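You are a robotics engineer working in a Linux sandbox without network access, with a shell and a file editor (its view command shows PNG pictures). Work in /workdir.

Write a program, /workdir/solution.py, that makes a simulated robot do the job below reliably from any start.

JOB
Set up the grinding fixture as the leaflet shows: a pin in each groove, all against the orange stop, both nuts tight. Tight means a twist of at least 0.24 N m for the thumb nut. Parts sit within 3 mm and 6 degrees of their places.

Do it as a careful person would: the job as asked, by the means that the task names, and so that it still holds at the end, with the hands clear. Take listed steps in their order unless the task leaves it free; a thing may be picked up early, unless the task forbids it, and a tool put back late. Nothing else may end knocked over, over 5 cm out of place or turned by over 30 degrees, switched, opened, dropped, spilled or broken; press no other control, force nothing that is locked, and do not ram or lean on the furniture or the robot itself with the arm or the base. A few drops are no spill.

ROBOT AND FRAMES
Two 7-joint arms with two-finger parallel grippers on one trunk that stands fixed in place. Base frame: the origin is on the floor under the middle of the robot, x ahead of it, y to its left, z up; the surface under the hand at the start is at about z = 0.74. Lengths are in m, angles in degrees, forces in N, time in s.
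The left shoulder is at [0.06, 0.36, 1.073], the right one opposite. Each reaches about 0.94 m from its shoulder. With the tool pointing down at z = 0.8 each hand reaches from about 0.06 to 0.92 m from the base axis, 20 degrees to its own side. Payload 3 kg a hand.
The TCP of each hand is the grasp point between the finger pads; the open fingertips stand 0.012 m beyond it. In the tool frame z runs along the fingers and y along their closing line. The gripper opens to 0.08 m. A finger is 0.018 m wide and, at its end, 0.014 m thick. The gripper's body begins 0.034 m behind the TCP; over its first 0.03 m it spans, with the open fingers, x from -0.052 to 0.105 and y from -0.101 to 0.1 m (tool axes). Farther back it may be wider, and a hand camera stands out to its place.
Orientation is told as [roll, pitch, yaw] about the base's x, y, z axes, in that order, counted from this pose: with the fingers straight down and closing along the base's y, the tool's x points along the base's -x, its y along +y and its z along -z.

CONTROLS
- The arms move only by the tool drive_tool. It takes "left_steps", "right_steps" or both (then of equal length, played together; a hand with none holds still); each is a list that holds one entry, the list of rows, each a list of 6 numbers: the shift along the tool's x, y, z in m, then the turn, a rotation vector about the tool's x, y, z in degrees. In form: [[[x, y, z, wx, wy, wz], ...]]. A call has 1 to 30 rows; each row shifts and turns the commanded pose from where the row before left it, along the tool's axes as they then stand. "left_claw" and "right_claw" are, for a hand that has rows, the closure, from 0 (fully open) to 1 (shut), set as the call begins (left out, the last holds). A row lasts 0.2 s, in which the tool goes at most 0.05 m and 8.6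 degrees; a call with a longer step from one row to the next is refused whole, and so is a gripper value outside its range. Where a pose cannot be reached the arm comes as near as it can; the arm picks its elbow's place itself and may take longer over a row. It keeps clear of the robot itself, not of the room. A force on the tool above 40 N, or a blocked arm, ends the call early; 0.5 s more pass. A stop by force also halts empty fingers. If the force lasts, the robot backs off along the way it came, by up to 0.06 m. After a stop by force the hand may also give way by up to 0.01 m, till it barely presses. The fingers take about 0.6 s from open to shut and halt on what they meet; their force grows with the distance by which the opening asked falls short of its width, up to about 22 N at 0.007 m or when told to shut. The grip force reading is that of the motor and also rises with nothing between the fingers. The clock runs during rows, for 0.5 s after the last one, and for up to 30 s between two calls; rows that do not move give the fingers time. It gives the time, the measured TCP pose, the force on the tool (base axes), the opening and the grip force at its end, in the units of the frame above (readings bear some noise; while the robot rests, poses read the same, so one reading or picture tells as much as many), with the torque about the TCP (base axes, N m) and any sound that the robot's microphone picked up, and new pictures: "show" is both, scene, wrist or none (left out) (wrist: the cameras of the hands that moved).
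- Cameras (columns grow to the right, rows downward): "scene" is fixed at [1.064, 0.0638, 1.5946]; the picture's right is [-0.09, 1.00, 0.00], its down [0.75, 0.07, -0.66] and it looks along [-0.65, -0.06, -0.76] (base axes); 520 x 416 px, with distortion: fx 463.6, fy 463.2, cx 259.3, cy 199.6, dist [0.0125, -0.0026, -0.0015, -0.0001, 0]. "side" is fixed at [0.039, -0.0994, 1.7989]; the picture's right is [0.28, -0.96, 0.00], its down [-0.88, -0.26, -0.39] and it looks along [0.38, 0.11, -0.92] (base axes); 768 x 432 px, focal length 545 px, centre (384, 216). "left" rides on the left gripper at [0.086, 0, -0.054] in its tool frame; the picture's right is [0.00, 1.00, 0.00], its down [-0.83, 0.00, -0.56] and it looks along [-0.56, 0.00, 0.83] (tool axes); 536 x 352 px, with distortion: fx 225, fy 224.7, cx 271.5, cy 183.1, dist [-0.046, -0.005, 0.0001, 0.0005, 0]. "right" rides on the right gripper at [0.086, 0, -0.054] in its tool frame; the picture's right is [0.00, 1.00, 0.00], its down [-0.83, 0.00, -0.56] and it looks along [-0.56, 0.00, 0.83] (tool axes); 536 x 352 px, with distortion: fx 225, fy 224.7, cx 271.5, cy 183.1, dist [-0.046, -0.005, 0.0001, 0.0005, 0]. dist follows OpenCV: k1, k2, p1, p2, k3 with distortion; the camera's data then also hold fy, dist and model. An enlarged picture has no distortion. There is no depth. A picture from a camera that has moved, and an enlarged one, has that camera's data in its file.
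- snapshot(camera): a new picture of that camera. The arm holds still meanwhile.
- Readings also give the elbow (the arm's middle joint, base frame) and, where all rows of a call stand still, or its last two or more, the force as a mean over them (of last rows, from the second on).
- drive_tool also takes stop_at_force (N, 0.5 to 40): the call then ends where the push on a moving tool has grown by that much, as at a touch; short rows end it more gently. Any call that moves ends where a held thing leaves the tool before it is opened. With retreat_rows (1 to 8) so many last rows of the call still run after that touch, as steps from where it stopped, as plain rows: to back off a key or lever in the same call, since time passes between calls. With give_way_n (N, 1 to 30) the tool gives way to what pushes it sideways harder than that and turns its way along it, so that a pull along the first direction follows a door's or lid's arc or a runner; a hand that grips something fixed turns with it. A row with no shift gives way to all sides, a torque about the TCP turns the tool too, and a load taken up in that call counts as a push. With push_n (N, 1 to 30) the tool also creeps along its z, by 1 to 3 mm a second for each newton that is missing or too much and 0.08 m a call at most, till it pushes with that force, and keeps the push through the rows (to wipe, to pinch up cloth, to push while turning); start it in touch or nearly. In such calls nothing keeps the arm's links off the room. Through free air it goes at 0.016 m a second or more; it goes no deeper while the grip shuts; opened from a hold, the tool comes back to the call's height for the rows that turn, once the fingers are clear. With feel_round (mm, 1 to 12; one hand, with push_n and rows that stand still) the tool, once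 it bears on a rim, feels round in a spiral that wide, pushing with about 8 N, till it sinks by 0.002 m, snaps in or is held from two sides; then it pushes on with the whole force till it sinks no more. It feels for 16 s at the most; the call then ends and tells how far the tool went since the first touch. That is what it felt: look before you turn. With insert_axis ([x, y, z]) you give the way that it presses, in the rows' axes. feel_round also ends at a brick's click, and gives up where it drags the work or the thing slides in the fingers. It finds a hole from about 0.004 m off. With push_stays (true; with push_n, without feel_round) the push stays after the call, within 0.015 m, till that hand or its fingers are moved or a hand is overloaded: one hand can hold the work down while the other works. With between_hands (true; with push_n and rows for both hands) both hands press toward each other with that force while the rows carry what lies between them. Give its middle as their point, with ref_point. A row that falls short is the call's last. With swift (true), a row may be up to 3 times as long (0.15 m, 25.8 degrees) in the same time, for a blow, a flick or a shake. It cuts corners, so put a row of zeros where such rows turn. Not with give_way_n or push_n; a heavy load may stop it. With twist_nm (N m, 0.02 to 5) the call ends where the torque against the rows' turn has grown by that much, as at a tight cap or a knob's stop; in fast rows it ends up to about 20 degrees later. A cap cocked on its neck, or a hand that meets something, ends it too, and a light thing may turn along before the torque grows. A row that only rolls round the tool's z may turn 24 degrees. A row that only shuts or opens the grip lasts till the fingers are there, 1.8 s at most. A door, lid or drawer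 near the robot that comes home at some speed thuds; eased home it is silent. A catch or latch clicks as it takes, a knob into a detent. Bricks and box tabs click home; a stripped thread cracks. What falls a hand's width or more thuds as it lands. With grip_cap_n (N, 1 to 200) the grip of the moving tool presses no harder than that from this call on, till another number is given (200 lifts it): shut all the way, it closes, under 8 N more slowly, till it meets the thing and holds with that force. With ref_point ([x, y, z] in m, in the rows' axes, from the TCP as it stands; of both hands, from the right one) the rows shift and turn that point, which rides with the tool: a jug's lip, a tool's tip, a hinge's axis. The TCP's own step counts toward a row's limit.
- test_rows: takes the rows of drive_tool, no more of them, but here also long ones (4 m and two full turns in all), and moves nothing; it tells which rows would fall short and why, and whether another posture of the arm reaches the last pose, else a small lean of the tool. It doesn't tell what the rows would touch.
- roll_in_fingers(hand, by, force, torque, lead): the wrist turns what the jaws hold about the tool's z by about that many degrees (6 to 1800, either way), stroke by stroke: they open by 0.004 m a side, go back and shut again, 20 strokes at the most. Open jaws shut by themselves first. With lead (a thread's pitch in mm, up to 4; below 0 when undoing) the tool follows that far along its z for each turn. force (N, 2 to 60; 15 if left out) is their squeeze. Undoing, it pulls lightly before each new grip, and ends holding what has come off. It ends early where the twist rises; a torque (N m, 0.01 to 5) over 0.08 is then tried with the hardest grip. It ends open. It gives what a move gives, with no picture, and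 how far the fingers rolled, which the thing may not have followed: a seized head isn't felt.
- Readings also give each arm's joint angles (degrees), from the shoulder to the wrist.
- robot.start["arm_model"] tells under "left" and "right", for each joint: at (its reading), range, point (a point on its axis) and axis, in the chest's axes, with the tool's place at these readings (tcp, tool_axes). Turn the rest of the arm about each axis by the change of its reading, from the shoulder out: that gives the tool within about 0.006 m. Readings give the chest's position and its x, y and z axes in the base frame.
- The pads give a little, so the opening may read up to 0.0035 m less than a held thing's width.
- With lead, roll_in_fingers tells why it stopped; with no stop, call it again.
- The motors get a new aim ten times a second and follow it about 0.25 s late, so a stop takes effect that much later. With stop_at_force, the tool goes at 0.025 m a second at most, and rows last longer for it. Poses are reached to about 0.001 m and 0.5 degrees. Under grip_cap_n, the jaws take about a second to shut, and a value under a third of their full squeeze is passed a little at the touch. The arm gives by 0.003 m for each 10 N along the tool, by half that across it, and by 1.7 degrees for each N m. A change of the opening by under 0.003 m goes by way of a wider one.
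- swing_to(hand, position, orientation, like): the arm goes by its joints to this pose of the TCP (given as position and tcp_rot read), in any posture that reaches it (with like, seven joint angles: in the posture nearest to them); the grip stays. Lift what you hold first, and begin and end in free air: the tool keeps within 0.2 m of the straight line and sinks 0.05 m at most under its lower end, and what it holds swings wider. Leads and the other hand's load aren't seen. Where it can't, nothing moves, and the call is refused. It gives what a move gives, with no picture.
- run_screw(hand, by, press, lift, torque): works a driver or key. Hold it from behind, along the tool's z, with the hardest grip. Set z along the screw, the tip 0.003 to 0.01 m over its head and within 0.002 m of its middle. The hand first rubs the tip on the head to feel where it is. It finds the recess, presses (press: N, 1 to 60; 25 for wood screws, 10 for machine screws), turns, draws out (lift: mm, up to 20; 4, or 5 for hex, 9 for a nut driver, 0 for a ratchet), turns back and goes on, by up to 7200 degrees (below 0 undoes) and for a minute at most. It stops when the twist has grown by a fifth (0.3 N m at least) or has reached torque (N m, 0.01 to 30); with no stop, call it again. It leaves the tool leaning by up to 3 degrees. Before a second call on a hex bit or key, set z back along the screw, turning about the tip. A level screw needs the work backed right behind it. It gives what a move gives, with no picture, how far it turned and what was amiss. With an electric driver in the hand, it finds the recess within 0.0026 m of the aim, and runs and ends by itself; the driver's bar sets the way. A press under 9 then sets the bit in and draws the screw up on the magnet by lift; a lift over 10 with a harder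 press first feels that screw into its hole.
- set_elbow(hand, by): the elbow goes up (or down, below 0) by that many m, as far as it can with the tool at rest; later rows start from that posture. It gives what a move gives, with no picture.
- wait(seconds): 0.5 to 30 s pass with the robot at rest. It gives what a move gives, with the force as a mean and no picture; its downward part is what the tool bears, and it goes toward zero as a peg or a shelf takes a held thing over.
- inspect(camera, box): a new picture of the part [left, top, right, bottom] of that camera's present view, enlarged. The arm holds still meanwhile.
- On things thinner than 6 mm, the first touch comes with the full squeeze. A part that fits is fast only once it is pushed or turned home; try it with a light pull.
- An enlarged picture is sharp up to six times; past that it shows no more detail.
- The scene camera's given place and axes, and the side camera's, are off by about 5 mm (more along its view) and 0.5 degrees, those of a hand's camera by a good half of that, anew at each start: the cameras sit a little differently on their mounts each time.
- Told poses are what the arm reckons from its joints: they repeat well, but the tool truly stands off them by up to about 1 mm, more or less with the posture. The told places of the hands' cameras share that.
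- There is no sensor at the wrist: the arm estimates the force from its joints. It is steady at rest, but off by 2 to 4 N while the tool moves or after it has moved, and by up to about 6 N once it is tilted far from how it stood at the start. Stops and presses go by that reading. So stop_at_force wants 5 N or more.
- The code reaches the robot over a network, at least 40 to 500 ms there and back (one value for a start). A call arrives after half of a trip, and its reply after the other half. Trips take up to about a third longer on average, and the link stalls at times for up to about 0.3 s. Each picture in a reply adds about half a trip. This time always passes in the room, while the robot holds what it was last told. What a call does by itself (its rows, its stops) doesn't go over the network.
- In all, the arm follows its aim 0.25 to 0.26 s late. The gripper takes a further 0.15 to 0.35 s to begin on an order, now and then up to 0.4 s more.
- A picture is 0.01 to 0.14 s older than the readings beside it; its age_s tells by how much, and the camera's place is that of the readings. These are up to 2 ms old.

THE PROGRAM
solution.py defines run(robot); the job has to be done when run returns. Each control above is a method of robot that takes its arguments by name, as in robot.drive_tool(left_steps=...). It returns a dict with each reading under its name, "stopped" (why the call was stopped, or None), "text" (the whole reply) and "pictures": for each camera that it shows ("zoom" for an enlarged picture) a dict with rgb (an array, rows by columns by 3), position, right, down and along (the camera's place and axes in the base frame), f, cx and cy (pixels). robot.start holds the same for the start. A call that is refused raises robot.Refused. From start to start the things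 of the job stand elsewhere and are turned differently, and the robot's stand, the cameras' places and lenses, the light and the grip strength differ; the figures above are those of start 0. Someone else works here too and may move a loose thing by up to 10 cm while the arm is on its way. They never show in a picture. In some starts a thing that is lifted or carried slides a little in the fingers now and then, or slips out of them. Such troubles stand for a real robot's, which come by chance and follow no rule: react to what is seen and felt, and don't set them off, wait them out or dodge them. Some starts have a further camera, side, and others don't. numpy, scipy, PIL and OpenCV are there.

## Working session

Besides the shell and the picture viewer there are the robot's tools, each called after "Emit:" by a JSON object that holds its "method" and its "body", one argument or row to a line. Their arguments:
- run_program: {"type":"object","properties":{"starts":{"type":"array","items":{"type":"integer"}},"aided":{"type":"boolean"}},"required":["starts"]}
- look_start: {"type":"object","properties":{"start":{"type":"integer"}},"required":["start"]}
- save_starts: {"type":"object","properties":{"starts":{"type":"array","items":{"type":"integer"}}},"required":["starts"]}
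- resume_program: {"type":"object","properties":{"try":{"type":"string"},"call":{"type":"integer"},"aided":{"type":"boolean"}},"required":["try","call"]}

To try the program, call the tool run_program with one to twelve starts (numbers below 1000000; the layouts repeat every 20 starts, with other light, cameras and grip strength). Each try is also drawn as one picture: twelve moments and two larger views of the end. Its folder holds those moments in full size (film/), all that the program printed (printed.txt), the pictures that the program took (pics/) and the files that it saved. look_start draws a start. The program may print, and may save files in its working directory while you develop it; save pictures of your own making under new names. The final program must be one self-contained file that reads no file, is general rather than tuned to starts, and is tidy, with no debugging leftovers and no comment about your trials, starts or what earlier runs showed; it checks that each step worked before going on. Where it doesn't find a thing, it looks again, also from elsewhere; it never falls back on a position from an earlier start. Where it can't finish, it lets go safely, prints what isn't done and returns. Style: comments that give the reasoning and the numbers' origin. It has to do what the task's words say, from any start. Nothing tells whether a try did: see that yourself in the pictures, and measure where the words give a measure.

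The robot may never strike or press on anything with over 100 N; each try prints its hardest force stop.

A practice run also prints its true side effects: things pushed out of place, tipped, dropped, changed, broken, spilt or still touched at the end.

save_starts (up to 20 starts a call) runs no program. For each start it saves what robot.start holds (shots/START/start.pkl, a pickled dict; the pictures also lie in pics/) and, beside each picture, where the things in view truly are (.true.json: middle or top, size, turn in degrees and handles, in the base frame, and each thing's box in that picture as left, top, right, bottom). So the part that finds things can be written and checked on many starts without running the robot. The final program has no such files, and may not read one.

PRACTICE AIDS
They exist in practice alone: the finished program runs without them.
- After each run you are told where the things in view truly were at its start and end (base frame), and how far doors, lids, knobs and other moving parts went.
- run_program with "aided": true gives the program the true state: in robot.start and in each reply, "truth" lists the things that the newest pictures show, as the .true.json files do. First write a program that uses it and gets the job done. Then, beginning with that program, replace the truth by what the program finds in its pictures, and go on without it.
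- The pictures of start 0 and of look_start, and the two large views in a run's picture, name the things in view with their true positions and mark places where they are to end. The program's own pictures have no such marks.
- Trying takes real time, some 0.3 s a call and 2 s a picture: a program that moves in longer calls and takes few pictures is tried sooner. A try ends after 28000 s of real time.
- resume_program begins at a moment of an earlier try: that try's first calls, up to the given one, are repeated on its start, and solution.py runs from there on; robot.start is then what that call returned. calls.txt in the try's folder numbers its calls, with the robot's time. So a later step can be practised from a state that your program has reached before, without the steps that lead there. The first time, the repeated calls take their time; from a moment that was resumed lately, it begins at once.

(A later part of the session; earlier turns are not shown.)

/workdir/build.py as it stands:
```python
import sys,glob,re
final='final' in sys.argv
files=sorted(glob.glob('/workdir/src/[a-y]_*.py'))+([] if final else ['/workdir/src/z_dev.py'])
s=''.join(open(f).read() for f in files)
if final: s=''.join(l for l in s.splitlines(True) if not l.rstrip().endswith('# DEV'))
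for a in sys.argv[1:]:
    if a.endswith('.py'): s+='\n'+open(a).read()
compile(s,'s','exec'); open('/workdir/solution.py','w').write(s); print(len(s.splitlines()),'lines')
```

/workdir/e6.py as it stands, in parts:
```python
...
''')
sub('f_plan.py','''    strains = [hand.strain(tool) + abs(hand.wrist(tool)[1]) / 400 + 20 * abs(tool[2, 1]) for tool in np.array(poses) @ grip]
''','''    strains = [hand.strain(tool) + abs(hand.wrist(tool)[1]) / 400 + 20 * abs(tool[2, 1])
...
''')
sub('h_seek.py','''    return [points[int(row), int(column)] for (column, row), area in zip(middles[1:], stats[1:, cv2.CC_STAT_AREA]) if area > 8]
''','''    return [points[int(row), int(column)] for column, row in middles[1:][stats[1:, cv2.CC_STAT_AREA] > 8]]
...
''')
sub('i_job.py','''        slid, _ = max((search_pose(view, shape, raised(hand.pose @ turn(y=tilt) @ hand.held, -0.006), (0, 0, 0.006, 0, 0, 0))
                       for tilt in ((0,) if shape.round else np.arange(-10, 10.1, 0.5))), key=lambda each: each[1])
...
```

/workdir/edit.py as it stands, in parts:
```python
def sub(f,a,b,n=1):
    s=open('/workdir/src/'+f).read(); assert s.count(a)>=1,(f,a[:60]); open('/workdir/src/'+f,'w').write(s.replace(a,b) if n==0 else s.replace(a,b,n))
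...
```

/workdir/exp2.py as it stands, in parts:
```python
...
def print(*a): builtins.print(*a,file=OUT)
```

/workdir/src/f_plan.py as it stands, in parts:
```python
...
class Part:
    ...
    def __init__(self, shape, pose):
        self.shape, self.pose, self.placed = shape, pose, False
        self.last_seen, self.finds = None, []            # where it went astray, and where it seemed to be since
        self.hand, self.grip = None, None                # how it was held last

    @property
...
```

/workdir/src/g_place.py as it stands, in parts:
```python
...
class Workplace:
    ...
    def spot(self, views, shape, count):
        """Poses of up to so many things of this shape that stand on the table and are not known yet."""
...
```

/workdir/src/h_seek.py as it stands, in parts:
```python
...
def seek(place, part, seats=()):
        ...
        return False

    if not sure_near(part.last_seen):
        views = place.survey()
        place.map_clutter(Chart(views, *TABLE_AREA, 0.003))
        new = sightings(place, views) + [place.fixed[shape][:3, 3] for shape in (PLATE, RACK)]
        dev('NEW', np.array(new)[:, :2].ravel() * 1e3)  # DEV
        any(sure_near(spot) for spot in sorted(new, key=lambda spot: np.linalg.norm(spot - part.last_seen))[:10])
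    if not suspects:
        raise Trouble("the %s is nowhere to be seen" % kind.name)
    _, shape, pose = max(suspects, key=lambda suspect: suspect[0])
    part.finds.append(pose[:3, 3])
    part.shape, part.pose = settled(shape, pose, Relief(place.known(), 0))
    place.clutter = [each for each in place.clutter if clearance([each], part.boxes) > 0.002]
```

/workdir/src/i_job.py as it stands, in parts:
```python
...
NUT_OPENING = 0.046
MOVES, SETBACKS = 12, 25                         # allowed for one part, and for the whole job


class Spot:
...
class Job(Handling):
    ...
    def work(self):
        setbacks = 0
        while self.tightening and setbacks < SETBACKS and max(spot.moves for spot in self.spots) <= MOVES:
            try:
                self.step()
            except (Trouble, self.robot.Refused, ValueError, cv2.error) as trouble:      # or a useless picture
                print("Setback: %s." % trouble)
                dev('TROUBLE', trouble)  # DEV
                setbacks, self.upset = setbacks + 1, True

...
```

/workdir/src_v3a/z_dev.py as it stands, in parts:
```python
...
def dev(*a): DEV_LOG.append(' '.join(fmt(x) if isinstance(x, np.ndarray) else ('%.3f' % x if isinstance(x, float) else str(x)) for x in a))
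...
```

```bash
cd /workdir && cat > e7.py <<'EOF'
from edit import *
sub('f_plan.py','''        self.hand, self.grip = None, None                # how it was held last
''','''        self.vain_searches = 0
        self.hand, self.grip = None, None                # how it was held last
''')
sub('h_seek.py','''    if not suspects:
        raise''','''    if not suspects:
        part.vain_searches += 1
        raise''')
sub('i_job.py','''MOVES, SETBACKS = 12, 25                         # allowed for one part, and for the whole job
''','''MOVES, SETBACKS = 12, 25                         # allowed for one part, and for the whole job
SEARCHES = 4                                     # by then the table has been surveyed from all three sets of places
''')
sub('i_job.py','''        while self.tightening and setbacks < SETBACKS and max(spot.moves for spot in self.spots) <= MOVES:
''','''        while self.tightening and setbacks < SETBACKS and all(spot.moves <= MOVES for spot in self.spots) \\
                and all(part.vain_searches < SEARCHES for part in self.parts):
''')
EOF
python3 e7.py; python3 build.py final; python3 lint.py
cat > t60.py <<'EOF'
import glob,re,sys,numpy as np
for f in sorted(glob.glob('/workdir/runs/%s*/dev.txt'%sys.argv[1])):
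    s=open(f).read(); out=[]
    for blk in s.split('TIGHTEN')[1:]:
        T=re.findall(r'TURN \S+ (\S+) (\S+) \[(.*?)\] \S+ (\w+)',blk)
        if T: out.append('%s/%d/%.2f'%(T[-1][0][:4],len(T),float(T[-1][2].split(',')[2])))
    G=[np.median(np.array(g.split(),float)) for g in re.findall(r'GAP \[(.+?)\]',s)][-6:]
    snd=re.findall(r'TEXT heard: (\w+)',s)
    print(f.split('/')[-2][4:],*out,'gapmax %.1f'%max(G),set(snd),'minLOOK %.2f'%min(map(float,re.findall(r'LOOK\d \D+ (\d\.\d+)',s))),'minCHECK %.2f'%min(map(float,re.findall(r'CHECK \D+ (\d\.\d+)',s))),re.findall(r'real time (\d+).*cpu (\d+)',s))
EOF
python3 t60.py 034
```

```text
2251 lines
unused def run 2244
[]
start200 0.15/1/0.01 0.15/1/0.16 0.33/3/0.08 0.33/3/0.06 gapmax 0.1 set() minLOOK 0.61 minCHECK 0.67 [('1793', '89')]
start201 0.15/2/-0.25 0.15/1/-0.09 0.36/2/-0.09 0.36/1/0.06 gapmax 0.1 set() minLOOK 0.71 minCHECK 0.45 [('1612', '68')]
start202 gapmax 0.8 {'thud'} minLOOK 0.10 minCHECK 0.74 [('5352', '985')]
start203 0.15/2/-0.15 0.15/1/-0.05 0.36/1/-0.32 0.36/1/-0.04 gapmax 0.1 set() minLOOK 0.69 minCHECK 0.43 [('1500', '74')]
start204 0.15/1/0.07 0.15/2/-0.09 0.36/2/-0.16 0.36/1/0.06 gapmax 0.4 set() minLOOK 0.67 minCHECK 0.67 [('1466', '71')]
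start205 0.15/1/0.24 0.15/2/0.08 0.33/3/-0.03 0.36/1/-0.05 gapmax -0.2 set() minLOOK 0.62 minCHECK 0.60 [('1595', '70')]
start206 0.15/2/-0.19 0.15/1/0.14 0.36/1/-0.18 0.36/1/-0.07 gapmax 0.4 set() minLOOK 0.61 minCHECK 0.59 [('1473', '72')]
start207 0.15/1/-0.20 0.15/1/-0.17 0.36/1/-0.08 0.36/1/-0.48 gapmax 0.3 set() minLOOK 0.32 minCHECK 0.66 [('1557', '73')]
start208 0.15/2/-0.01 0.15/1/0.14 0.36/1/-0.06 0.36/1/0.17 gapmax 0.5 set() minLOOK 0.64 minCHECK 0.59 [('1545', '73')]
start209 0.15/2/0.15 0.15/2/0.17 0.36/1/-0.07 0.36/1/0.05 gapmax 0.4 set() minLOOK 0.66 minCHECK 0.70 [('1649', '75')]
start210 0.15/2/0.14 0.15/1/0.05 0.36/2/0.03 0.36/1/0.03 gapmax 0.2 set() minLOOK 0.64 minCHECK 0.48 [('1809', '132')]
start211 0.15/2/0.17 0.15/2/-0.15 0.36/1/0.03 0.36/1/-0.09 gapmax -0.0 set() minLOOK 0.35 minCHECK 0.66 [('1999', '120')]
```

```bash
cd /workdir && python3 build.py final && cp solution.py final_a.py && rm -rf src_v3b && cp -r src src_v3b && grep -c -E "DEV|dev\(|keep\(|trace\(|open\(|pickle" solution.py; grep -h -E "LOOK. .* 0\.3" runs/034_start2{07,11}/dev.txt | cut -c1-80
```

```text
2251 lines
0
LOOK1 vee bar 0.968 [ 0.71 -0.12  0.33][-0.   -0.   -0.09]
LOOK1 pin 0.412 [ 0.33  0.13 -0.36][ 0.    0.   -0.18]
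LOOK1 pin 0.335 [-0.24  1.18 -0.22][ 0.    0.   -0.32]
LOOK1 pin 0.322 [-0.24  0.81 -0.05][-0.   -0.   -0.03]
LOOK1 pin 0.393 [-0.03  0.8  -0.02][ 0.   -0.    0.06]
LOOK2 pin 0.345 [ 0.11 -0.09 -0.24][ 0.   -0.    0.01]
LOOK1 pin 0.325 [-0.27  0.04 -0.18][-0.    0.    0.14]
LOOK2 pin 0.925 [-0.05 -0.06  0.35][0.   0.   0.03]
LOOK1 thumb nut 0.770 [-0.57  0.32 -0.01][-0.  0. -0.]
LOOK2 vee bar 0.346 [ 0.05 -0.06 -0.04][ 0.    0.   -0.04]
LOOK1 brass bar 0.985 [-1.59  0.37 -0.17][0.   0.   0.28]
```

Emit:
{"method": "run_program", "body": {
  "starts": [212,213,214,215,216,217,218,219,220,221,222,223]
}}

```text
start 212: the program ran to its end; ended at 1433 s after 563 calls; force stops 0; side effects: none; picture: runs/035_start212/film.png
truly, at the start (base frame, m): steel dowel middle [0.485, 0.073, 0.756], turned -84.0 degrees; steel dowel middle [0.535, 0.236, 0.756], turned 35.0 degrees; steel dowel middle [0.519, 0.176, 0.756], turned 154.0 degrees; steel dowel middle [0.44, 0.006, 0.756], turned 19.0 degrees; grooved vee bar middle [0.611, -0.329, 0.751], turned -92.0 degrees; grooved vee bar middle [0.736, -0.382, 0.751], turned -35.0 degrees; orange end stop middle [0.463, -0.411, 0.761], turned 73.0 degrees; pin blank middle [0.64, 0.262, 0.767], turned -85.0 degrees; pin blank middle [0.648, 0.234, 0.767], turned -85.0 degrees; pin blank middle [0.647, 0.206, 0.767], turned -85.0 degrees; pin blank middle [0.647, 0.178, 0.767], turned -85.0 degrees; pin blank middle [0.655, 0.151, 0.767], turned -85.0 degrees; pin blank middle [0.655, 0.123, 0.767], turned -85.0 degrees; brass clamp bar middle [0.566, -0.341, 0.748], turned -89.0 degrees; spacer collar middle [0.533, -0.217, 0.748], turned 151.0 degrees; spacer collar middle [0.381, -0.135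, 0.748], turned 84.0 degrees
truly, at the end (base frame, m): steel dowel middle [0.618, 0.001, 0.76], turned 6.0 degrees; steel dowel middle [0.542, 0.001, 0.76], turned -25.0 degrees; steel dowel middle [0.542, -0.151, 0.76], turned 106.0 degrees; steel dowel middle [0.618, -0.151, 0.76], turned -20.0 degrees; grooved vee bar middle [0.618, -0.075, 0.767], turned -90.0 degrees; grooved vee bar middle [0.542, -0.075, 0.767], turned 90.0 degrees; orange end stop middle [0.663, -0.075, 0.765], turned 90.0 degrees; pin blank middle [0.58, -0.086, 0.777], turned -90.0 degrees; pin blank middle [0.581, -0.108, 0.777], turned 90.0 degrees; pin blank middle [0.581, -0.064, 0.777], turned 90.0 degrees; pin blank middle [0.581, -0.02, 0.777], turned -90.0 degrees; pin blank middle [0.581, -0.042, 0.777], turned 90.0 degrees; pin blank middle [0.581, -0.13, 0.777], turned 90.0 degrees; brass clamp bar middle [0.58, -0.075, 0.788], turned -90.0 degrees; spacer collar middle [0.579, -0.151, 0.804], turned -179.0 degrees; spacer collar middle [0.58, 0.001, 0.804], turned 89.0 degrees
Setback: the pin slipped out of the fingers.
The fixture is set up.

start 213: the program ran to its end; ended at 1280 s after 519 calls; force stops 0; side effects: none; picture: runs/035_start213/film.png
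truly, at the start (base frame, m): steel dowel middle [0.707, 0.004, 0.756], turned 80.0 degrees; steel dowel middle [0.697, 0.263, 0.756], turned 83.0 degrees; steel dowel middle [0.474, 0.069, 0.756], turned -98.0 degrees; steel dowel middle [0.368, 0.162, 0.756], turned 178.0 degrees; grooved vee bar middle [0.779, -0.309, 0.751], turned -6.0 degrees; grooved vee bar middle [0.744, -0.166, 0.751], turned 89.0 degrees; orange end stop middle [0.471, -0.246, 0.761], turned -59.0 degrees; pin blank middle [0.561, 0.315, 0.767], turned -87.0 degrees; pin blank middle [0.569, 0.287, 0.767], turned -87.0 degrees; pin blank middle [0.567, 0.259, 0.767], turned -87.0 degrees; pin blank middle [0.566, 0.231, 0.767], turned -87.0 degrees; pin blank middle [0.573, 0.203, 0.767], turned -87.0 degrees; pin blank middle [0.572, 0.175, 0.767], turned -87.0 degrees; brass clamp bar middle [0.572, -0.272, 0.748], turned 92.0 degrees; spacer collar middle [0.394, -0.319, 0.748], turned 75.0 degrees; spacer collar middle [0.387, -0.245, 0.748], turned -68.0 degrees
truly, at the end (base frame, m): steel dowel middle [0.618, -0.101, 0.76], turned 4.0 degrees; steel dowel middle [0.542, 0.051, 0.76], turned 12.0 degrees; steel dowel middle [0.618, 0.051, 0.76], turned -102.0 degrees; steel dowel middle [0.542, -0.101, 0.76], turned 145.0 degrees; grooved vee bar middle [0.618, -0.025, 0.767], turned -90.0 degrees; grooved vee bar middle [0.542, -0.025, 0.767], turned 90.0 degrees; orange end stop middle [0.663, -0.025, 0.765], turned -90.0 degrees; pin blank middle [0.581, -0.036, 0.777], turned -90.0 degrees; pin blank middle [0.58, 0.03, 0.777], turned 90.0 degrees; pin blank middle [0.581, 0.008, 0.777], turned -90.0 degrees; pin blank middle [0.581, -0.014, 0.777], turned -90.0 degrees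; pin blank middle [0.581, -0.058, 0.777], turned 90.0 degrees; pin blank middle [0.581, -0.08, 0.777], turned -90.0 degrees; brass clamp bar middle [0.58, -0.025, 0.788], turned 90.0 degrees; spacer collar middle [0.58, 0.052, 0.804], turned 115.0 degrees; spacer collar middle [0.58, -0.101, 0.804], turned -49.0 degrees
The fixture is set up.

start 214: the program ran to its end; ended at 1250 s after 500 calls; force stops 0; side effects: none; picture: runs/035_start214/film.png
truly, at the start (base frame, m): steel dowel middle [0.476, 0.284, 0.756], turned 130.0 degrees; steel dowel middle [0.422, 0.279, 0.756], turned -20.0 degrees; steel dowel middle [0.49, 0.168, 0.756], turned 33.0 degrees; steel dowel middle [0.497, -0.233, 0.756], turned 6.0 degrees; grooved vee bar middle [0.648, -0.354, 0.751], turned -90.0 degrees; grooved vee bar middle [0.723, -0.369, 0.751], turned -101.0 degrees; orange end stop middle [0.474, -0.408, 0.761], turned -90.0 degrees; pin blank middle [0.668, 0.236, 0.767], turned -89.0 degrees; pin blank middle [0.674, 0.208, 0.767], turned -89.0 degrees; pin blank middle [0.671, 0.18, 0.767], turned -89.0 degrees; pin blank middle [0.669, 0.152, 0.767], turned -89.0 degrees; pin blank middle [0.675, 0.124, 0.767], turned -89.0 degrees; pin blank middle [0.672, 0.096, 0.767], turned -89.0 degrees; brass clamp bar middle [0.589, -0.427, 0.748], turned 86.0 degrees; spacer collar middle [0.469, -0.27, 0.748], turned 49.0 degrees; spacer collar middle [0.588, -0.237, 0.748], turned -135.0 degrees
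truly, at the end (base frame, m): steel dowel middle [0.542, -0.151, 0.76], turned 70.0 degrees; steel dowel middle [0.542, 0.001, 0.76], turned -74.0 degrees; steel dowel middle [0.618, 0.001, 0.76], turned 119.0 degrees; steel dowel middle [0.618, -0.151, 0.76], turned -10.0 degrees; grooved vee bar middle [0.619, -0.075, 0.767], turned -90.0 degrees; grooved vee bar middle [0.542, -0.075, 0.767], turned -90.0 degrees; orange end stop middle [0.664, -0.075, 0.765], turned -90.0 degrees; pin blank middle [0.581, -0.064, 0.777], turned -90.0 degrees; pin blank middle [0.581, -0.086, 0.777], turned 90.0 degrees; pin blank middle [0.581, -0.13, 0.777], turned -90.0 degrees; pin blank middle [0.582, -0.02, 0.777], turned -90.0 degrees; pin blank middle [0.581, -0.042, 0.777], turned 90.0 degrees; pin blank middle [0.581, -0.108, 0.777], turned 90.0 degrees; brass clamp bar middle [0.58, -0.075, 0.788], turned 90.0 degrees; spacer collar middle [0.58, 0.001, 0.804], turned 83.0 degrees; spacer collar middle [0.58, -0.151, 0.804], turned -106.0 degrees
The fixture is set up.

start 215: the program ran to its end; ended at 1512 s after 622 calls; force stops 0; side effects: none; picture: runs/035_start215/film.png
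truly, at the start (base frame, m): steel dowel middle [0.439, 0.434, 0.756], turned 11.0 degrees; steel dowel middle [0.488, 0.156, 0.756], turned 109.0 degrees; steel dowel middle [0.396, 0.142, 0.756], turned 171.0 degrees; steel dowel middle [0.378, 0.322, 0.756], turned 165.0 degrees; grooved vee bar middle [0.599, -0.21, 0.751], turned -83.0 degrees; grooved vee bar middle [0.737, -0.308, 0.751], turned 81.0 degrees; orange end stop middle [0.733, -0.022, 0.761], turned 113.0 degrees; pin blank middle [0.638, 0.349, 0.767], turned -121.0 degrees; pin blank middle [0.628, 0.322, 0.767], turned -121.0 degrees; pin blank middle [0.611, 0.3, 0.767], turned -121.0 degrees; pin blank middle [0.594, 0.278, 0.767], turned -121.0 degrees; pin blank middle [0.585, 0.25, 0.767], turned -121.0 degrees; pin blank middle [0.568, 0.228, 0.767], turned -121.0 degrees; brass clamp bar middle [0.449, -0.215, 0.748], turned -88.0 degrees; spacer collar middle [0.559, -0.33, 0.748], turned -156.0 degrees; spacer collar middle [0.383, -0.169, 0.748], turned -85.0 degrees
truly, at the end (base frame, m): steel dowel middle [0.542, 0.101, 0.76], turned -71.0 degrees; steel dowel middle [0.618, -0.051, 0.76], turned -150.0 degrees; steel dowel middle [0.618, 0.101, 0.76], turned -154.0 degrees; steel dowel middle [0.542, -0.051, 0.76], turned 145.0 degrees; grooved vee bar middle [0.618, 0.025, 0.767], turned -90.0 degrees; grooved vee bar middle [0.542, 0.025, 0.767], turned 90.0 degrees; orange end stop middle [0.663, 0.026, 0.765], turned 90.0 degrees; pin blank middle [0.581, -0.03, 0.777], turned -90.0 degrees; pin blank middle [0.581, 0.014, 0.777], turned 90.0 degrees; pin blank middle [0.581, -0.008, 0.777], turned -90.0 degrees; pin blank middle [0.581, 0.036, 0.777], turned -90.0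 degrees; pin blank middle [0.581, 0.08, 0.777], turned -90.0 degrees; pin blank middle [0.581, 0.058, 0.777], turned -90.0 degrees; brass clamp bar middle [0.579, 0.025, 0.788], turned -90.0 degrees; spacer collar middle [0.58, 0.101, 0.804], turned -112.0 degrees; spacer collar middle [0.579, -0.051, 0.804], turned -71.0 degrees
Setback: the dowel slipped out of the fingers.
Setback: the vee bar is not where it was.
Setback: the collar slipped out of the fingers.
The fixture is set up.

start 216: the program ran to its end; ended at 1275 s after 518 calls; force stops 0; side effects: none; picture: runs/035_start216/film.png
truly, at the start (base frame, m): steel dowel middle [0.715, 0.066, 0.756], turned -30.0 degrees; steel dowel middle [0.541, 0.052, 0.756], turned -8.0 degrees; steel dowel middle [0.481, -0.044, 0.756], turned -106.0 degrees; steel dowel middle [0.548, -0.224, 0.756], turned 61.0 degrees; grooved vee bar middle [0.628, -0.452, 0.751], turned -84.0 degrees; grooved vee bar middle [0.863, -0.35, 0.751], turned 1.0 degrees; orange end stop middle [0.553, -0.339, 0.761], turned -87.0 degrees; pin blank middle [0.714, 0.273, 0.767], turned -94.0 degrees; pin blank middle [0.718, 0.245, 0.767], turned -94.0 degrees; pin blank middle [0.713, 0.217, 0.767], turned -94.0 degrees; pin blank middle [0.708, 0.189, 0.767], turned -94.0 degrees; pin blank middle [0.712, 0.161, 0.767], turned -94.0 degrees; pin blank middle [0.707, 0.133, 0.767], turned -94.0 degrees; brass clamp bar middle [0.697, -0.338, 0.748], turned -85.0 degrees; spacer collar middle [0.552, 0.009, 0.748], turned -78.0 degrees; spacer collar middle [0.485, -0.2, 0.748], turned -171.0 degrees
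truly, at the end (base frame, m): steel dowel middle [0.642, 0.001, 0.76], turned 148.0 degrees; steel dowel middle [0.718, 0.001, 0.76], turned 137.0 degrees; steel dowel middle [0.642, -0.151, 0.76], turned -73.0 degrees; steel dowel middle [0.718, -0.151, 0.76], turned -52.0 degrees; grooved vee bar middle [0.719, -0.075, 0.767], turned -90.0 degrees; grooved vee bar middle [0.642, -0.075, 0.767], turned -90.0 degrees; orange end stop middle [0.764, -0.076, 0.765], turned -90.0 degrees; pin blank middle [0.681, -0.086, 0.777], turned -90.0 degrees; pin blank middle [0.681, -0.064, 0.777], turned 90.0 degrees; pin blank middle [0.681, -0.108, 0.777], turned 90.0 degrees; pin blank middle [0.681, -0.042, 0.777], turned -90.0 degrees; pin blank middle [0.682, -0.02, 0.777], turned -90.0 degrees; pin blank middle [0.681, -0.13, 0.777], turned -90.0 degrees; brass clamp bar middle [0.68, -0.075, 0.788], turned -90.0 degrees; spacer collar middle [0.679, 0.001, 0.804], turned -108.0 degrees; spacer collar middle [0.679, -0.151, 0.804], turned -146.0 degrees
The fixture is set up.

start 217: the program ran to its end; ended at 1770 s after 657 calls; force stops 0; side effects: none; picture: runs/035_start217/film.png
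truly, at the start (base frame, m): steel dowel middle [0.386, 0.028, 0.756], turned -82.0 degrees; steel dowel middle [0.661, 0.357, 0.756], turned -106.0 degrees; steel dowel middle [0.382, -0.003, 0.756], turned -37.0 degrees; steel dowel middle [0.319, 0.21, 0.756], turned 90.0 degrees; grooved vee bar middle [0.677, -0.127, 0.751], turned -81.0 degrees; grooved vee bar middle [0.648, -0.425, 0.751], turned -83.0 degrees; orange end stop middle [0.438, -0.163, 0.761], turned -6.0 degrees; pin blank middle [0.53, 0.276, 0.767], turned -69.0 degrees; pin blank middle [0.546, 0.252, 0.767], turned -69.0 degrees; pin blank middle [0.553, 0.225, 0.767], turned -69.0 degrees; pin blank middle [0.56, 0.198, 0.767], turned -69.0 degrees; pin blank middle [0.576, 0.174, 0.767], turned -69.0 degrees; pin blank middle [0.583, 0.146, 0.767], turned -69.0 degrees; brass clamp bar middle [0.464, -0.285, 0.748], turned -102.0 degrees; spacer collar middle [0.577, -0.228, 0.748], turned 75.0 degrees; spacer collar middle [0.335, -0.223, 0.748], turned -3.0 degrees
truly, at the end (base frame, m): steel dowel middle [0.568, 0.051, 0.76], turned -173.0 degrees; steel dowel middle [0.492, 0.051, 0.76], turned -172.0 degrees; steel dowel middle [0.568, -0.101, 0.76], turned -82.0 degrees; steel dowel middle [0.492, -0.101, 0.76], turned 28.0 degrees; grooved vee bar middle [0.492, -0.025, 0.767], turned -90.0 degrees; grooved vee bar middle [0.568, -0.025, 0.767], turned -90.0 degrees; orange end stop middle [0.613, -0.026, 0.765], turned 90.0 degrees; pin blank middle [0.531, -0.014, 0.777], turned -90.0 degrees; pin blank middle [0.531, 0.03, 0.777], turned 90.0 degrees; pin blank middle [0.531, 0.008, 0.777], turned 90.0 degrees; pin blank middle [0.531, -0.036, 0.777], turned -90.0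 degrees; pin blank middle [0.531, -0.058, 0.777], turned 90.0 degrees; pin blank middle [0.531, -0.08, 0.777], turned 90.0 degrees; brass clamp bar middle [0.53, -0.025, 0.788], turned -90.0 degrees; spacer collar middle [0.529, -0.101, 0.804], turned 105.0 degrees; spacer collar middle [0.53, 0.051, 0.804], turned 15.0 degrees
Setback: the dowel slipped out of the fingers.
Setback: the pin did not go in as it was held.
Setback: the collar slipped out of the fingers.
The fixture is set up.

start 218: the program ran to its end; ended at 1446 s after 594 calls; force stops 0; side effects: none; picture: runs/035_start218/film.png
truly, at the start (base frame, m): steel dowel middle [0.505, 0.151, 0.756], turned 157.0 degrees; steel dowel middle [0.467, 0.163, 0.756], turned 71.0 degrees; steel dowel middle [0.474, 0.124, 0.756], turned 168.0 degrees; steel dowel middle [0.675, 0.212, 0.756], turned 101.0 degrees; grooved vee bar middle [0.722, -0.139, 0.751], turned -74.0 degrees; grooved vee bar middle [0.828, -0.213, 0.751], turned -93.0 degrees; orange end stop middle [0.6, -0.136, 0.761], turned -90.0 degrees; pin blank middle [0.667, 0.435, 0.767], turned -75.0 degrees; pin blank middle [0.68, 0.41, 0.767], turned -75.0 degrees; pin blank middle [0.685, 0.382, 0.767], turned -75.0 degrees; pin blank middle [0.69, 0.355, 0.767], turned -75.0 degrees; pin blank middle [0.703, 0.329, 0.767], turned -75.0 degrees; pin blank middle [0.707, 0.301, 0.767], turned -75.0 degrees; brass clamp bar middle [0.651, -0.142, 0.748], turned 87.0 degrees; spacer collar middle [0.552, -0.024, 0.748], turned -69.0 degrees; spacer collar middle [0.499, -0.209, 0.748], turned 147.0 degrees
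truly, at the end (base frame, m): steel dowel middle [0.718, 0.151, 0.76], turned -83.0 degrees; steel dowel middle [0.642, -0.001, 0.76], turned 11.0 degrees; steel dowel middle [0.718, -0.001, 0.76], turned 13.0 degrees; steel dowel middle [0.642, 0.151, 0.76], turned -52.0 degrees; grooved vee bar middle [0.718, 0.075, 0.767], turned -90.0 degrees; grooved vee bar middle [0.642, 0.075, 0.767], turned -90.0 degrees; orange end stop middle [0.763, 0.075, 0.765], turned -90.0 degrees; pin blank middle [0.681, 0.086, 0.777], turned -90.0 degrees; pin blank middle [0.681, 0.13, 0.777], turned 90.0 degrees; pin blank middle [0.681, 0.108, 0.777], turned 90.0 degrees; pin blank middle [0.681, 0.042, 0.777], turned -90.0 degrees; pin blank middle [0.681, 0.064, 0.777], turned 90.0 degrees; pin blank middle [0.681, 0.02, 0.777], turned -90.0 degrees; brass clamp bar middle [0.68, 0.075, 0.788], turned 90.0 degrees; spacer collar middle [0.68, -0.001, 0.804], turned -48.0 degrees; spacer collar middle [0.68, 0.151, 0.804], turned 177.0 degrees
Setback: the dowel slipped out of the fingers.
Setback: the dowel slipped out of the fingers.
The fixture is set up.

start 219: the program ran to its end; ended at 2039 s after 784 calls; force stops 0; side effects: none; picture: runs/035_start219/film.png
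truly, at the start (base frame, m): steel dowel middle [0.479, 0.037, 0.756], turned -163.0 degrees; steel dowel middle [0.437, 0.31, 0.756], turned 7.0 degrees; steel dowel middle [0.495, 0.204, 0.756], turned 45.0 degrees; steel dowel middle [0.489, 0.462, 0.756], turned 132.0 degrees; grooved vee bar middle [0.514, -0.067, 0.751], turned 88.0 degrees; grooved vee bar middle [0.698, -0.265, 0.751], turned 106.0 degrees; orange end stop middle [0.519, -0.309, 0.761], turned 99.0 degrees; pin blank middle [0.612, 0.369, 0.767], turned -74.0 degrees; pin blank middle [0.626, 0.344, 0.767], turned -74.0 degrees; pin blank middle [0.631, 0.316, 0.767], turned -74.0 degrees; pin blank middle [0.636, 0.288, 0.767], turned -74.0 degrees; pin blank middle [0.649, 0.263, 0.767], turned -74.0 degrees; pin blank middle [0.654, 0.235, 0.767], turned -74.0 degrees; brass clamp bar middle [0.578, -0.197, 0.748], turned -85.0 degrees; spacer collar middle [0.717, -0.096, 0.748], turned 135.0 degrees; spacer collar middle [0.58, -0.078, 0.748], turned -79.0 degrees
truly, at the end (base frame, m): steel dowel middle [0.668, -0.001, 0.76], turned -19.0 degrees; steel dowel middle [0.592, -0.001, 0.76], turned -55.0 degrees; steel dowel middle [0.668, 0.151, 0.76], turned 60.0 degrees; steel dowel middle [0.592, 0.151, 0.76], turned 47.0 degrees; grooved vee bar middle [0.668, 0.074, 0.767], turned 90.0 degrees; grooved vee bar middle [0.592, 0.076, 0.767], turned -90.0 degrees; orange end stop middle [0.713, 0.075, 0.765], turned 90.0 degrees; pin blank middle [0.63, 0.042, 0.777], turned -91.0 degrees; pin blank middle [0.631, 0.13, 0.777], turned 89.0 degrees; pin blank middle [0.631, 0.108, 0.777], turned 89.0 degrees; pin blank middle [0.631, 0.086, 0.777], turned -91.0 degrees;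 pin blank middle [0.63, 0.064, 0.777], turned 89.0 degrees; pin blank middle [0.63, 0.02, 0.777], turned 89.0 degrees; brass clamp bar middle [0.63, 0.074, 0.788], turned -90.0 degrees; spacer collar middle [0.63, 0.151, 0.804], turned 161.0 degrees; spacer collar middle [0.63, -0.001, 0.804], turned -84.0 degrees
Setback: the dowel slipped out of the fingers.
Setback: the vee bar is not where it was.
Setback: the vee bar slipped out of the fingers.
Setback: the pin did not go in as it was held.
The fixture is set up.

start 220: the program ran to its end; ended at 1215 s after 500 calls; force stops 0; side effects: none; picture: runs/035_start220/film.png
truly, at the start (base frame, m): steel dowel middle [0.313, 0.123, 0.756], turned 120.0 degrees; steel dowel middle [0.614, 0.42, 0.756], turned 34.0 degrees; steel dowel middle [0.633, 0.166, 0.756], turned 76.0 degrees; steel dowel middle [0.413, 0.089, 0.756], turned -173.0 degrees; grooved vee bar middle [0.499, -0.352, 0.751], turned -63.0 degrees; grooved vee bar middle [0.321, -0.194, 0.751], turned 81.0 degrees; orange end stop middle [0.42, -0.174, 0.761], turned -134.0 degrees; pin blank middle [0.542, 0.351, 0.767], turned -108.0 degrees; pin blank middle [0.539, 0.322, 0.767], turned -108.0 degrees; pin blank middle [0.527, 0.297, 0.767], turned -108.0 degrees; pin blank middle [0.516, 0.271, 0.767], turned -108.0 degrees; pin blank middle [0.512, 0.243, 0.767], turned -108.0 degrees; pin blank middle [0.501, 0.217, 0.767], turned -108.0 degrees; brass clamp bar middle [0.628, -0.225, 0.748], turned -51.0 degrees; spacer collar middle [0.517, -0.176, 0.748], turned 136.0 degrees; spacer collar middle [0.334, -0.057, 0.748], turned -3.0 degrees
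truly, at the end (base frame, m): steel dowel middle [0.492, -0.051, 0.76], turned 79.0 degrees; steel dowel middle [0.492, 0.101, 0.76], turned -43.0 degrees; steel dowel middle [0.568, 0.101, 0.76], turned 125.0 degrees; steel dowel middle [0.568, -0.051, 0.76], turned 139.0 degrees; grooved vee bar middle [0.569, 0.024, 0.767], turned -90.0 degrees; grooved vee bar middle [0.492, 0.024, 0.767], turned 90.0 degrees; orange end stop middle [0.613, 0.025, 0.765], turned -90.0 degrees; pin blank middle [0.531, -0.031, 0.777], turned -90.0 degrees; pin blank middle [0.531, 0.079, 0.777], turned -90.0 degrees; pin blank middle [0.531, 0.057, 0.777], turned -90.0 degrees; pin blank middle [0.531, 0.013, 0.777], turned -90.0 degrees; pin blank middle [0.531, 0.035, 0.777], turned 90.0 degrees; pin blank middle [0.531, -0.009, 0.777], turned -90.0 degrees; brass clamp bar middle [0.531, 0.025, 0.788], turned -90.0 degrees; spacer collar middle [0.531, -0.051, 0.804], turned 162.0 degrees; spacer collar middle [0.531, 0.101, 0.804], turned -9.0 degrees
The fixture is set up.

start 221: the program ran to its end; ended at 1389 s after 523 calls; force stops 0; side effects: none; picture: runs/035_start221/film.png
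truly, at the start (base frame, m): steel dowel middle [0.469, 0.42, 0.756], turned 174.0 degrees; steel dowel middle [0.437, 0.087, 0.756], turned -4.0 degrees; steel dowel middle [0.513, 0.041, 0.756], turned -177.0 degrees; steel dowel middle [0.81, 0.273, 0.756], turned 135.0 degrees; grooved vee bar middle [0.636, -0.214, 0.751], turned -80.0 degrees; grooved vee bar middle [0.789, -0.102, 0.751], turned -89.0 degrees; orange end stop middle [0.524, -0.127, 0.761], turned -17.0 degrees; pin blank middle [0.615, 0.333, 0.767], turned -91.0 degrees; pin blank middle [0.62, 0.305, 0.767], turned -91.0 degrees; pin blank middle [0.617, 0.277, 0.767], turned -91.0 degrees; pin blank middle [0.613, 0.249, 0.767], turned -91.0 degrees; pin blank middle [0.619, 0.221, 0.767], turned -91.0 degrees; pin blank middle [0.615, 0.193, 0.767], turned -91.0 degrees; brass clamp bar middle [0.768, -0.269, 0.748], turned 17.0 degrees; spacer collar middle [0.485, 0.102, 0.748], turned -86.0 degrees; spacer collar middle [0.721, -0.157, 0.748], turned 102.0 degrees
truly, at the end (base frame, m): steel dowel middle [0.592, -0.051, 0.76], turned 94.0 degrees; steel dowel middle [0.668, 0.101, 0.76], turned 30.0 degrees; steel dowel middle [0.668, -0.051, 0.76], turned 35.0 degrees; steel dowel middle [0.592, 0.101, 0.76], turned 154.0 degrees; grooved vee bar middle [0.668, 0.025, 0.767], turned -90.0 degrees; grooved vee bar middle [0.592, 0.024, 0.767], turned -90.0 degrees; orange end stop middle [0.713, 0.024, 0.765], turned 90.0 degrees; pin blank middle [0.631, -0.009, 0.777], turned -90.0 degrees; pin blank middle [0.631, 0.035, 0.777], turned 90.0 degrees; pin blank middle [0.631, 0.013, 0.777], turned -90.0 degrees; pin blank middle [0.631, 0.057, 0.777], turned -90.0 degrees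; pin blank middle [0.631, 0.079, 0.777], turned 90.0 degrees; pin blank middle [0.63, -0.031, 0.777], turned -90.0 degrees; brass clamp bar middle [0.63, 0.025, 0.788], turned 90.0 degrees; spacer collar middle [0.63, 0.101, 0.804], turned -115.0 degrees; spacer collar middle [0.63, -0.051, 0.804], turned 133.0 degrees
Setback: the dowel slipped out of the fingers.
The fixture is set up.

start 222: the program ran to its end; ended at 1520 s after 621 calls; force stops 0; side effects: none; picture: runs/035_start222/film.png
truly, at the start (base frame, m): steel dowel middle [0.794, 0.345, 0.756], turned 91.0 degrees; steel dowel middle [0.721, 0.446, 0.756], turned 159.0 degrees; steel dowel middle [0.683, 0.361, 0.756], turned -40.0 degrees; steel dowel middle [0.54, -0.024, 0.756], turned 148.0 degrees; grooved vee bar middle [0.718, -0.275, 0.751], turned -87.0 degrees; grooved vee bar middle [0.813, -0.222, 0.751], turned -72.0 degrees; orange end stop middle [0.669, -0.342, 0.761], turned -83.0 degrees; pin blank middle [0.686, 0.313, 0.767], turned -95.0 degrees; pin blank middle [0.69, 0.284, 0.767], turned -95.0 degrees; pin blank middle [0.684, 0.257, 0.767], turned -95.0 degrees; pin blank middle [0.679, 0.229, 0.767], turned -95.0 degrees; pin blank middle [0.682, 0.201, 0.767], turned -95.0 degrees; pin blank middle [0.677, 0.173, 0.767], turned -95.0 degrees; brass clamp bar middle [0.52, -0.297, 0.748], turned -64.0 degrees; spacer collar middle [0.545, 0.151, 0.748], turned 164.0 degrees; spacer collar middle [0.682, -0.133, 0.748], turned -32.0 degrees
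truly, at the end (base frame, m): steel dowel middle [0.642, 0.101, 0.76], turned 57.0 degrees; steel dowel middle [0.642, -0.051, 0.76], turned 79.0 degrees; steel dowel middle [0.718, 0.101, 0.76], turned 56.0 degrees; steel dowel middle [0.718, -0.051, 0.76], turned -155.0 degrees; grooved vee bar middle [0.718, 0.025, 0.767], turned -90.0 degrees; grooved vee bar middle [0.642, 0.025, 0.767], turned -90.0 degrees; orange end stop middle [0.763, 0.025, 0.765], turned -90.0 degrees; pin blank middle [0.681, -0.03, 0.777], turned -90.0 degrees; pin blank middle [0.681, 0.014, 0.777], turned 90.0 degrees; pin blank middle [0.681, -0.008, 0.777], turned -90.0 degrees; pin blank middle [0.681, 0.036, 0.777], turned -90.0 degrees; pin blank middle [0.681, 0.08, 0.777], turned -90.0 degrees; pin blank middle [0.681, 0.058, 0.777], turned -90.0 degrees; brass clamp bar middle [0.68, 0.026, 0.788], turned -90.0 degrees; spacer collar middle [0.68, 0.101, 0.804], turned 174.0 degrees; spacer collar middle [0.68, -0.05, 0.804], turned -7.0 degrees
Setback: the dowel did not go in as it was held.
Setback: the dowel is not where it was.
Setback: the collar is not where it was.
The fixture is set up.

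start 223: the program ran to its end; ended at 1283 s after 497 calls; force stops 0; side effects: none; picture: runs/035_start223/film.png
truly, at the start (base frame, m): steel dowel middle [0.421, 0.105, 0.756], turned 43.0 degrees; steel dowel middle [0.588, 0.416, 0.756], turned -177.0 degrees; steel dowel middle [0.47, 0.111, 0.756], turned 71.0 degrees; steel dowel middle [0.467, 0.04, 0.756], turned -108.0 degrees; grooved vee bar middle [0.452, -0.342, 0.751], turned 76.0 degrees; grooved vee bar middle [0.791, -0.322, 0.751], turned 4.0 degrees; orange end stop middle [0.645, -0.255, 0.761], turned 91.0 degrees; pin blank middle [0.591, 0.29, 0.767], turned -97.0 degrees; pin blank middle [0.593, 0.261, 0.767], turned -97.0 degrees; pin blank middle [0.587, 0.234, 0.767], turned -97.0 degrees; pin blank middle [0.58, 0.207, 0.767], turned -97.0 degrees; pin blank middle [0.583, 0.178, 0.767], turned -97.0 degrees; pin blank middle [0.576, 0.151, 0.767], turned -97.0 degrees; brass clamp bar middle [0.569, -0.335, 0.748], turned -108.0 degrees; spacer collar middle [0.685, -0.176, 0.748], turned -101.0 degrees; spacer collar middle [0.385, -0.2, 0.748], turned 10.0 degrees
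truly, at the end (base frame, m): steel dowel middle [0.542, -0.101, 0.76], turned 8.0 degrees; steel dowel middle [0.542, 0.051, 0.76], turned 101.0 degrees; steel dowel middle [0.618, -0.101, 0.76], turned 29.0 degrees; steel dowel middle [0.618, 0.051, 0.76], turned -57.0 degrees; grooved vee bar middle [0.619, -0.026, 0.767], turned 90.0 degrees; grooved vee bar middle [0.543, -0.025, 0.767], turned 90.0 degrees; orange end stop middle [0.663, -0.025, 0.765], turned 90.0 degrees; pin blank middle [0.581, -0.08, 0.777], turned -91.0 degrees; pin blank middle [0.581, -0.036, 0.777], turned 89.0 degrees; pin blank middle [0.581, 0.03, 0.777], turned -91.0 degrees; pin blank middle [0.581, 0.008, 0.777], turned -91.0 degrees; pin blank middle [0.581, -0.014, 0.777], turned 89.0 degrees; pin blank middle [0.581, -0.058, 0.777], turned 89.0 degrees; brass clamp bar middle [0.58, -0.025, 0.788], turned -90.0 degrees; spacer collar middle [0.58, 0.051, 0.804], turned 3.0 degrees; spacer collar middle [0.579, -0.101, 0.804], turned 24.0 degrees
The fixture is set up.
```

```bash
cd /workdir && ls runs/035_start212 runs/035_start212/film; ls runs/035_start212/pics | tail -4; tail -5 runs/035_start212/calls.txt | cut -c1-250; cat > t61.py <<'EOF'
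import glob,cv2,numpy as np
ims=[]
for d in sorted(glob.glob('/workdir/runs/035_*')):
    P=sorted(glob.glob(d+'/pics/*.png'))[-2:]
    for p in P:
        im=cv2.imread(p); im=cv2.resize(im,(213,140),interpolation=cv2.INTER_AREA); cv2.putText(im,d[-3:],(3,14),0,.5,(0,255,255),1); ims.append(im)
cv2.imwrite('/workdir/view/a.png',np.vstack([np.hstack(ims[i:i+6]) for i in range(0,24,6)]))
EOF
python3 t61.py; cmp solution.py final_a.py && echo same
```

```text
runs/035_start212:
calls.txt
film
film.png
pics
printed.txt
solution.py

runs/035_start212/film:
00_0s.png
01_51s.png
02_99s.png
03_131s.png
04_202s.png
05_322s.png
06_457s.png
07_639s.png
08_890s.png
09_1053s.png
10_1233s.png
11_1433s.png
529_zoom.json
529_zoom.png
582_zoom.json
582_zoom.png
559 1415.0 s drive_tool
560 1424.3 s drive_tool
561 1425.6 s drive_tool
562 1427.0 s drive_tool
563 1432.8 s drive_tool
same
```

View /workdir/runs/035_start219/film.png

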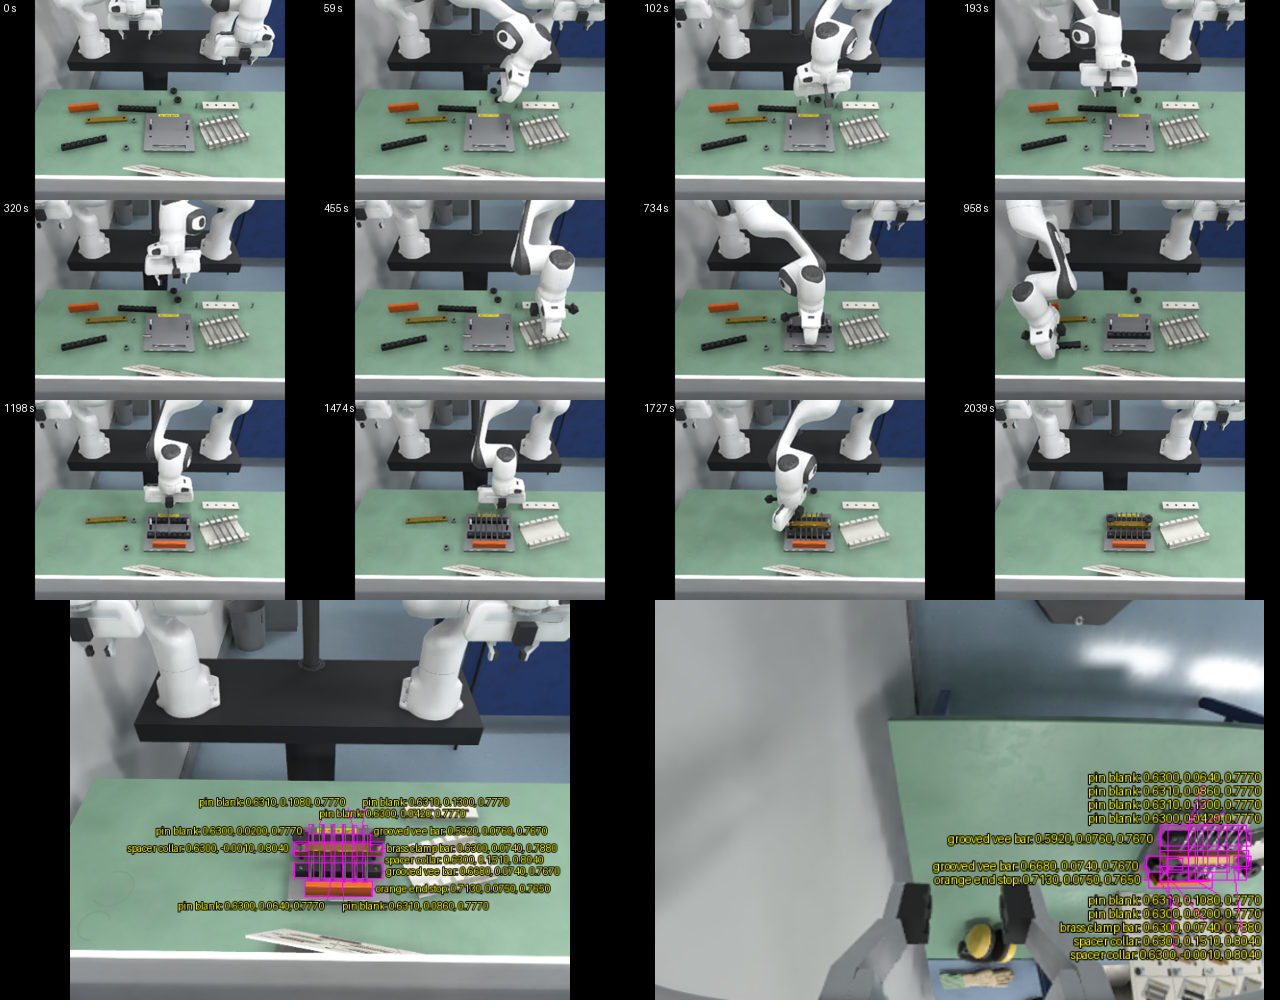

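```bash
cd /workdir && cat > t62.py <<'EOF'
import glob,cv2,numpy as np
ims=[]
for d in sorted(glob.glob('/workdir/runs/035_*')):
    im=cv2.imread(sorted(glob.glob(d+'/film/*.png'))[-1]); f=im.astype(float)
    m=((f[...,2]>1.7*f[...,1])&(f[...,1]>1.3*f[...,0])&(f[...,2]>90)).astype(np.uint8)
    n,l,s,c=cv2.connectedComponentsWithStats(m); k=1+s[1:,4].argmax(); x,y=c[k].astype(int)
    p=cv2.copyMakeBorder(im,100,100,100,100,cv2.BORDER_CONSTANT)[y+100-70:y+100+50,x+100-80:x+100+80]
    p=cv2.resize(p,None,fx=2,fy=2,interpolation=cv2.INTER_CUBIC); cv2.putText(p,d[-3:],(3,14),0,.5,(0,255,255),1); ims.append(p)
cv2.imwrite('/workdir/view/a.png',np.vstack([np.hstack(ims[i:i+4]) for i in range(0,12,4)]))
EOF
python3 t62.py
```

```text
Traceback (most recent call last):
  File "/workdir/t62.py", line 6, in <module>
    n,l,s,c=cv2.connectedComponentsWithStats(m); k=1+s[1:,4].argmax(); x,y=c[k].astype(int)
                                                     ~~~~~~~~~~~~~~^^
ValueError: attempt to get argmax of an empty sequence
```

View /workdir/view/a.png

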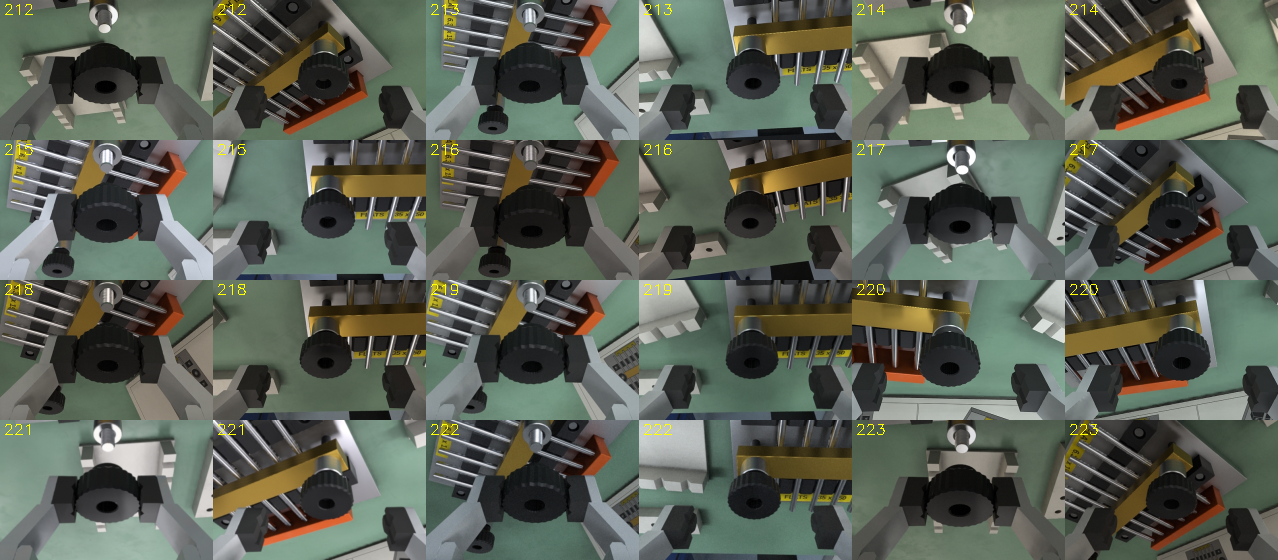

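```bash
cd /workdir && python3 - <<'EOF'
s=open('t62.py').read()
s=s.replace("m=((f[...,2]>1.7*f[...,1])&(f[...,1]>1.3*f[...,0])&(f[...,2]>90)).astype(np.uint8)\n    n,l,s,c=cv2.connectedComponentsWithStats(m); k=1+s[1:,4].argmax(); x,y=c[k].astype(int)",
"m=cv2.GaussianBlur(np.maximum(f[...,2]-f[...,0]-15,0)*(f[...,2]>f[...,1]),(0,0),12); y,x=np.unravel_index(m.argmax(),m.shape); y+=8")
open('t62.py','w').write(s)
EOF
python3 t62.py && echo ok
```

```text
ok
```

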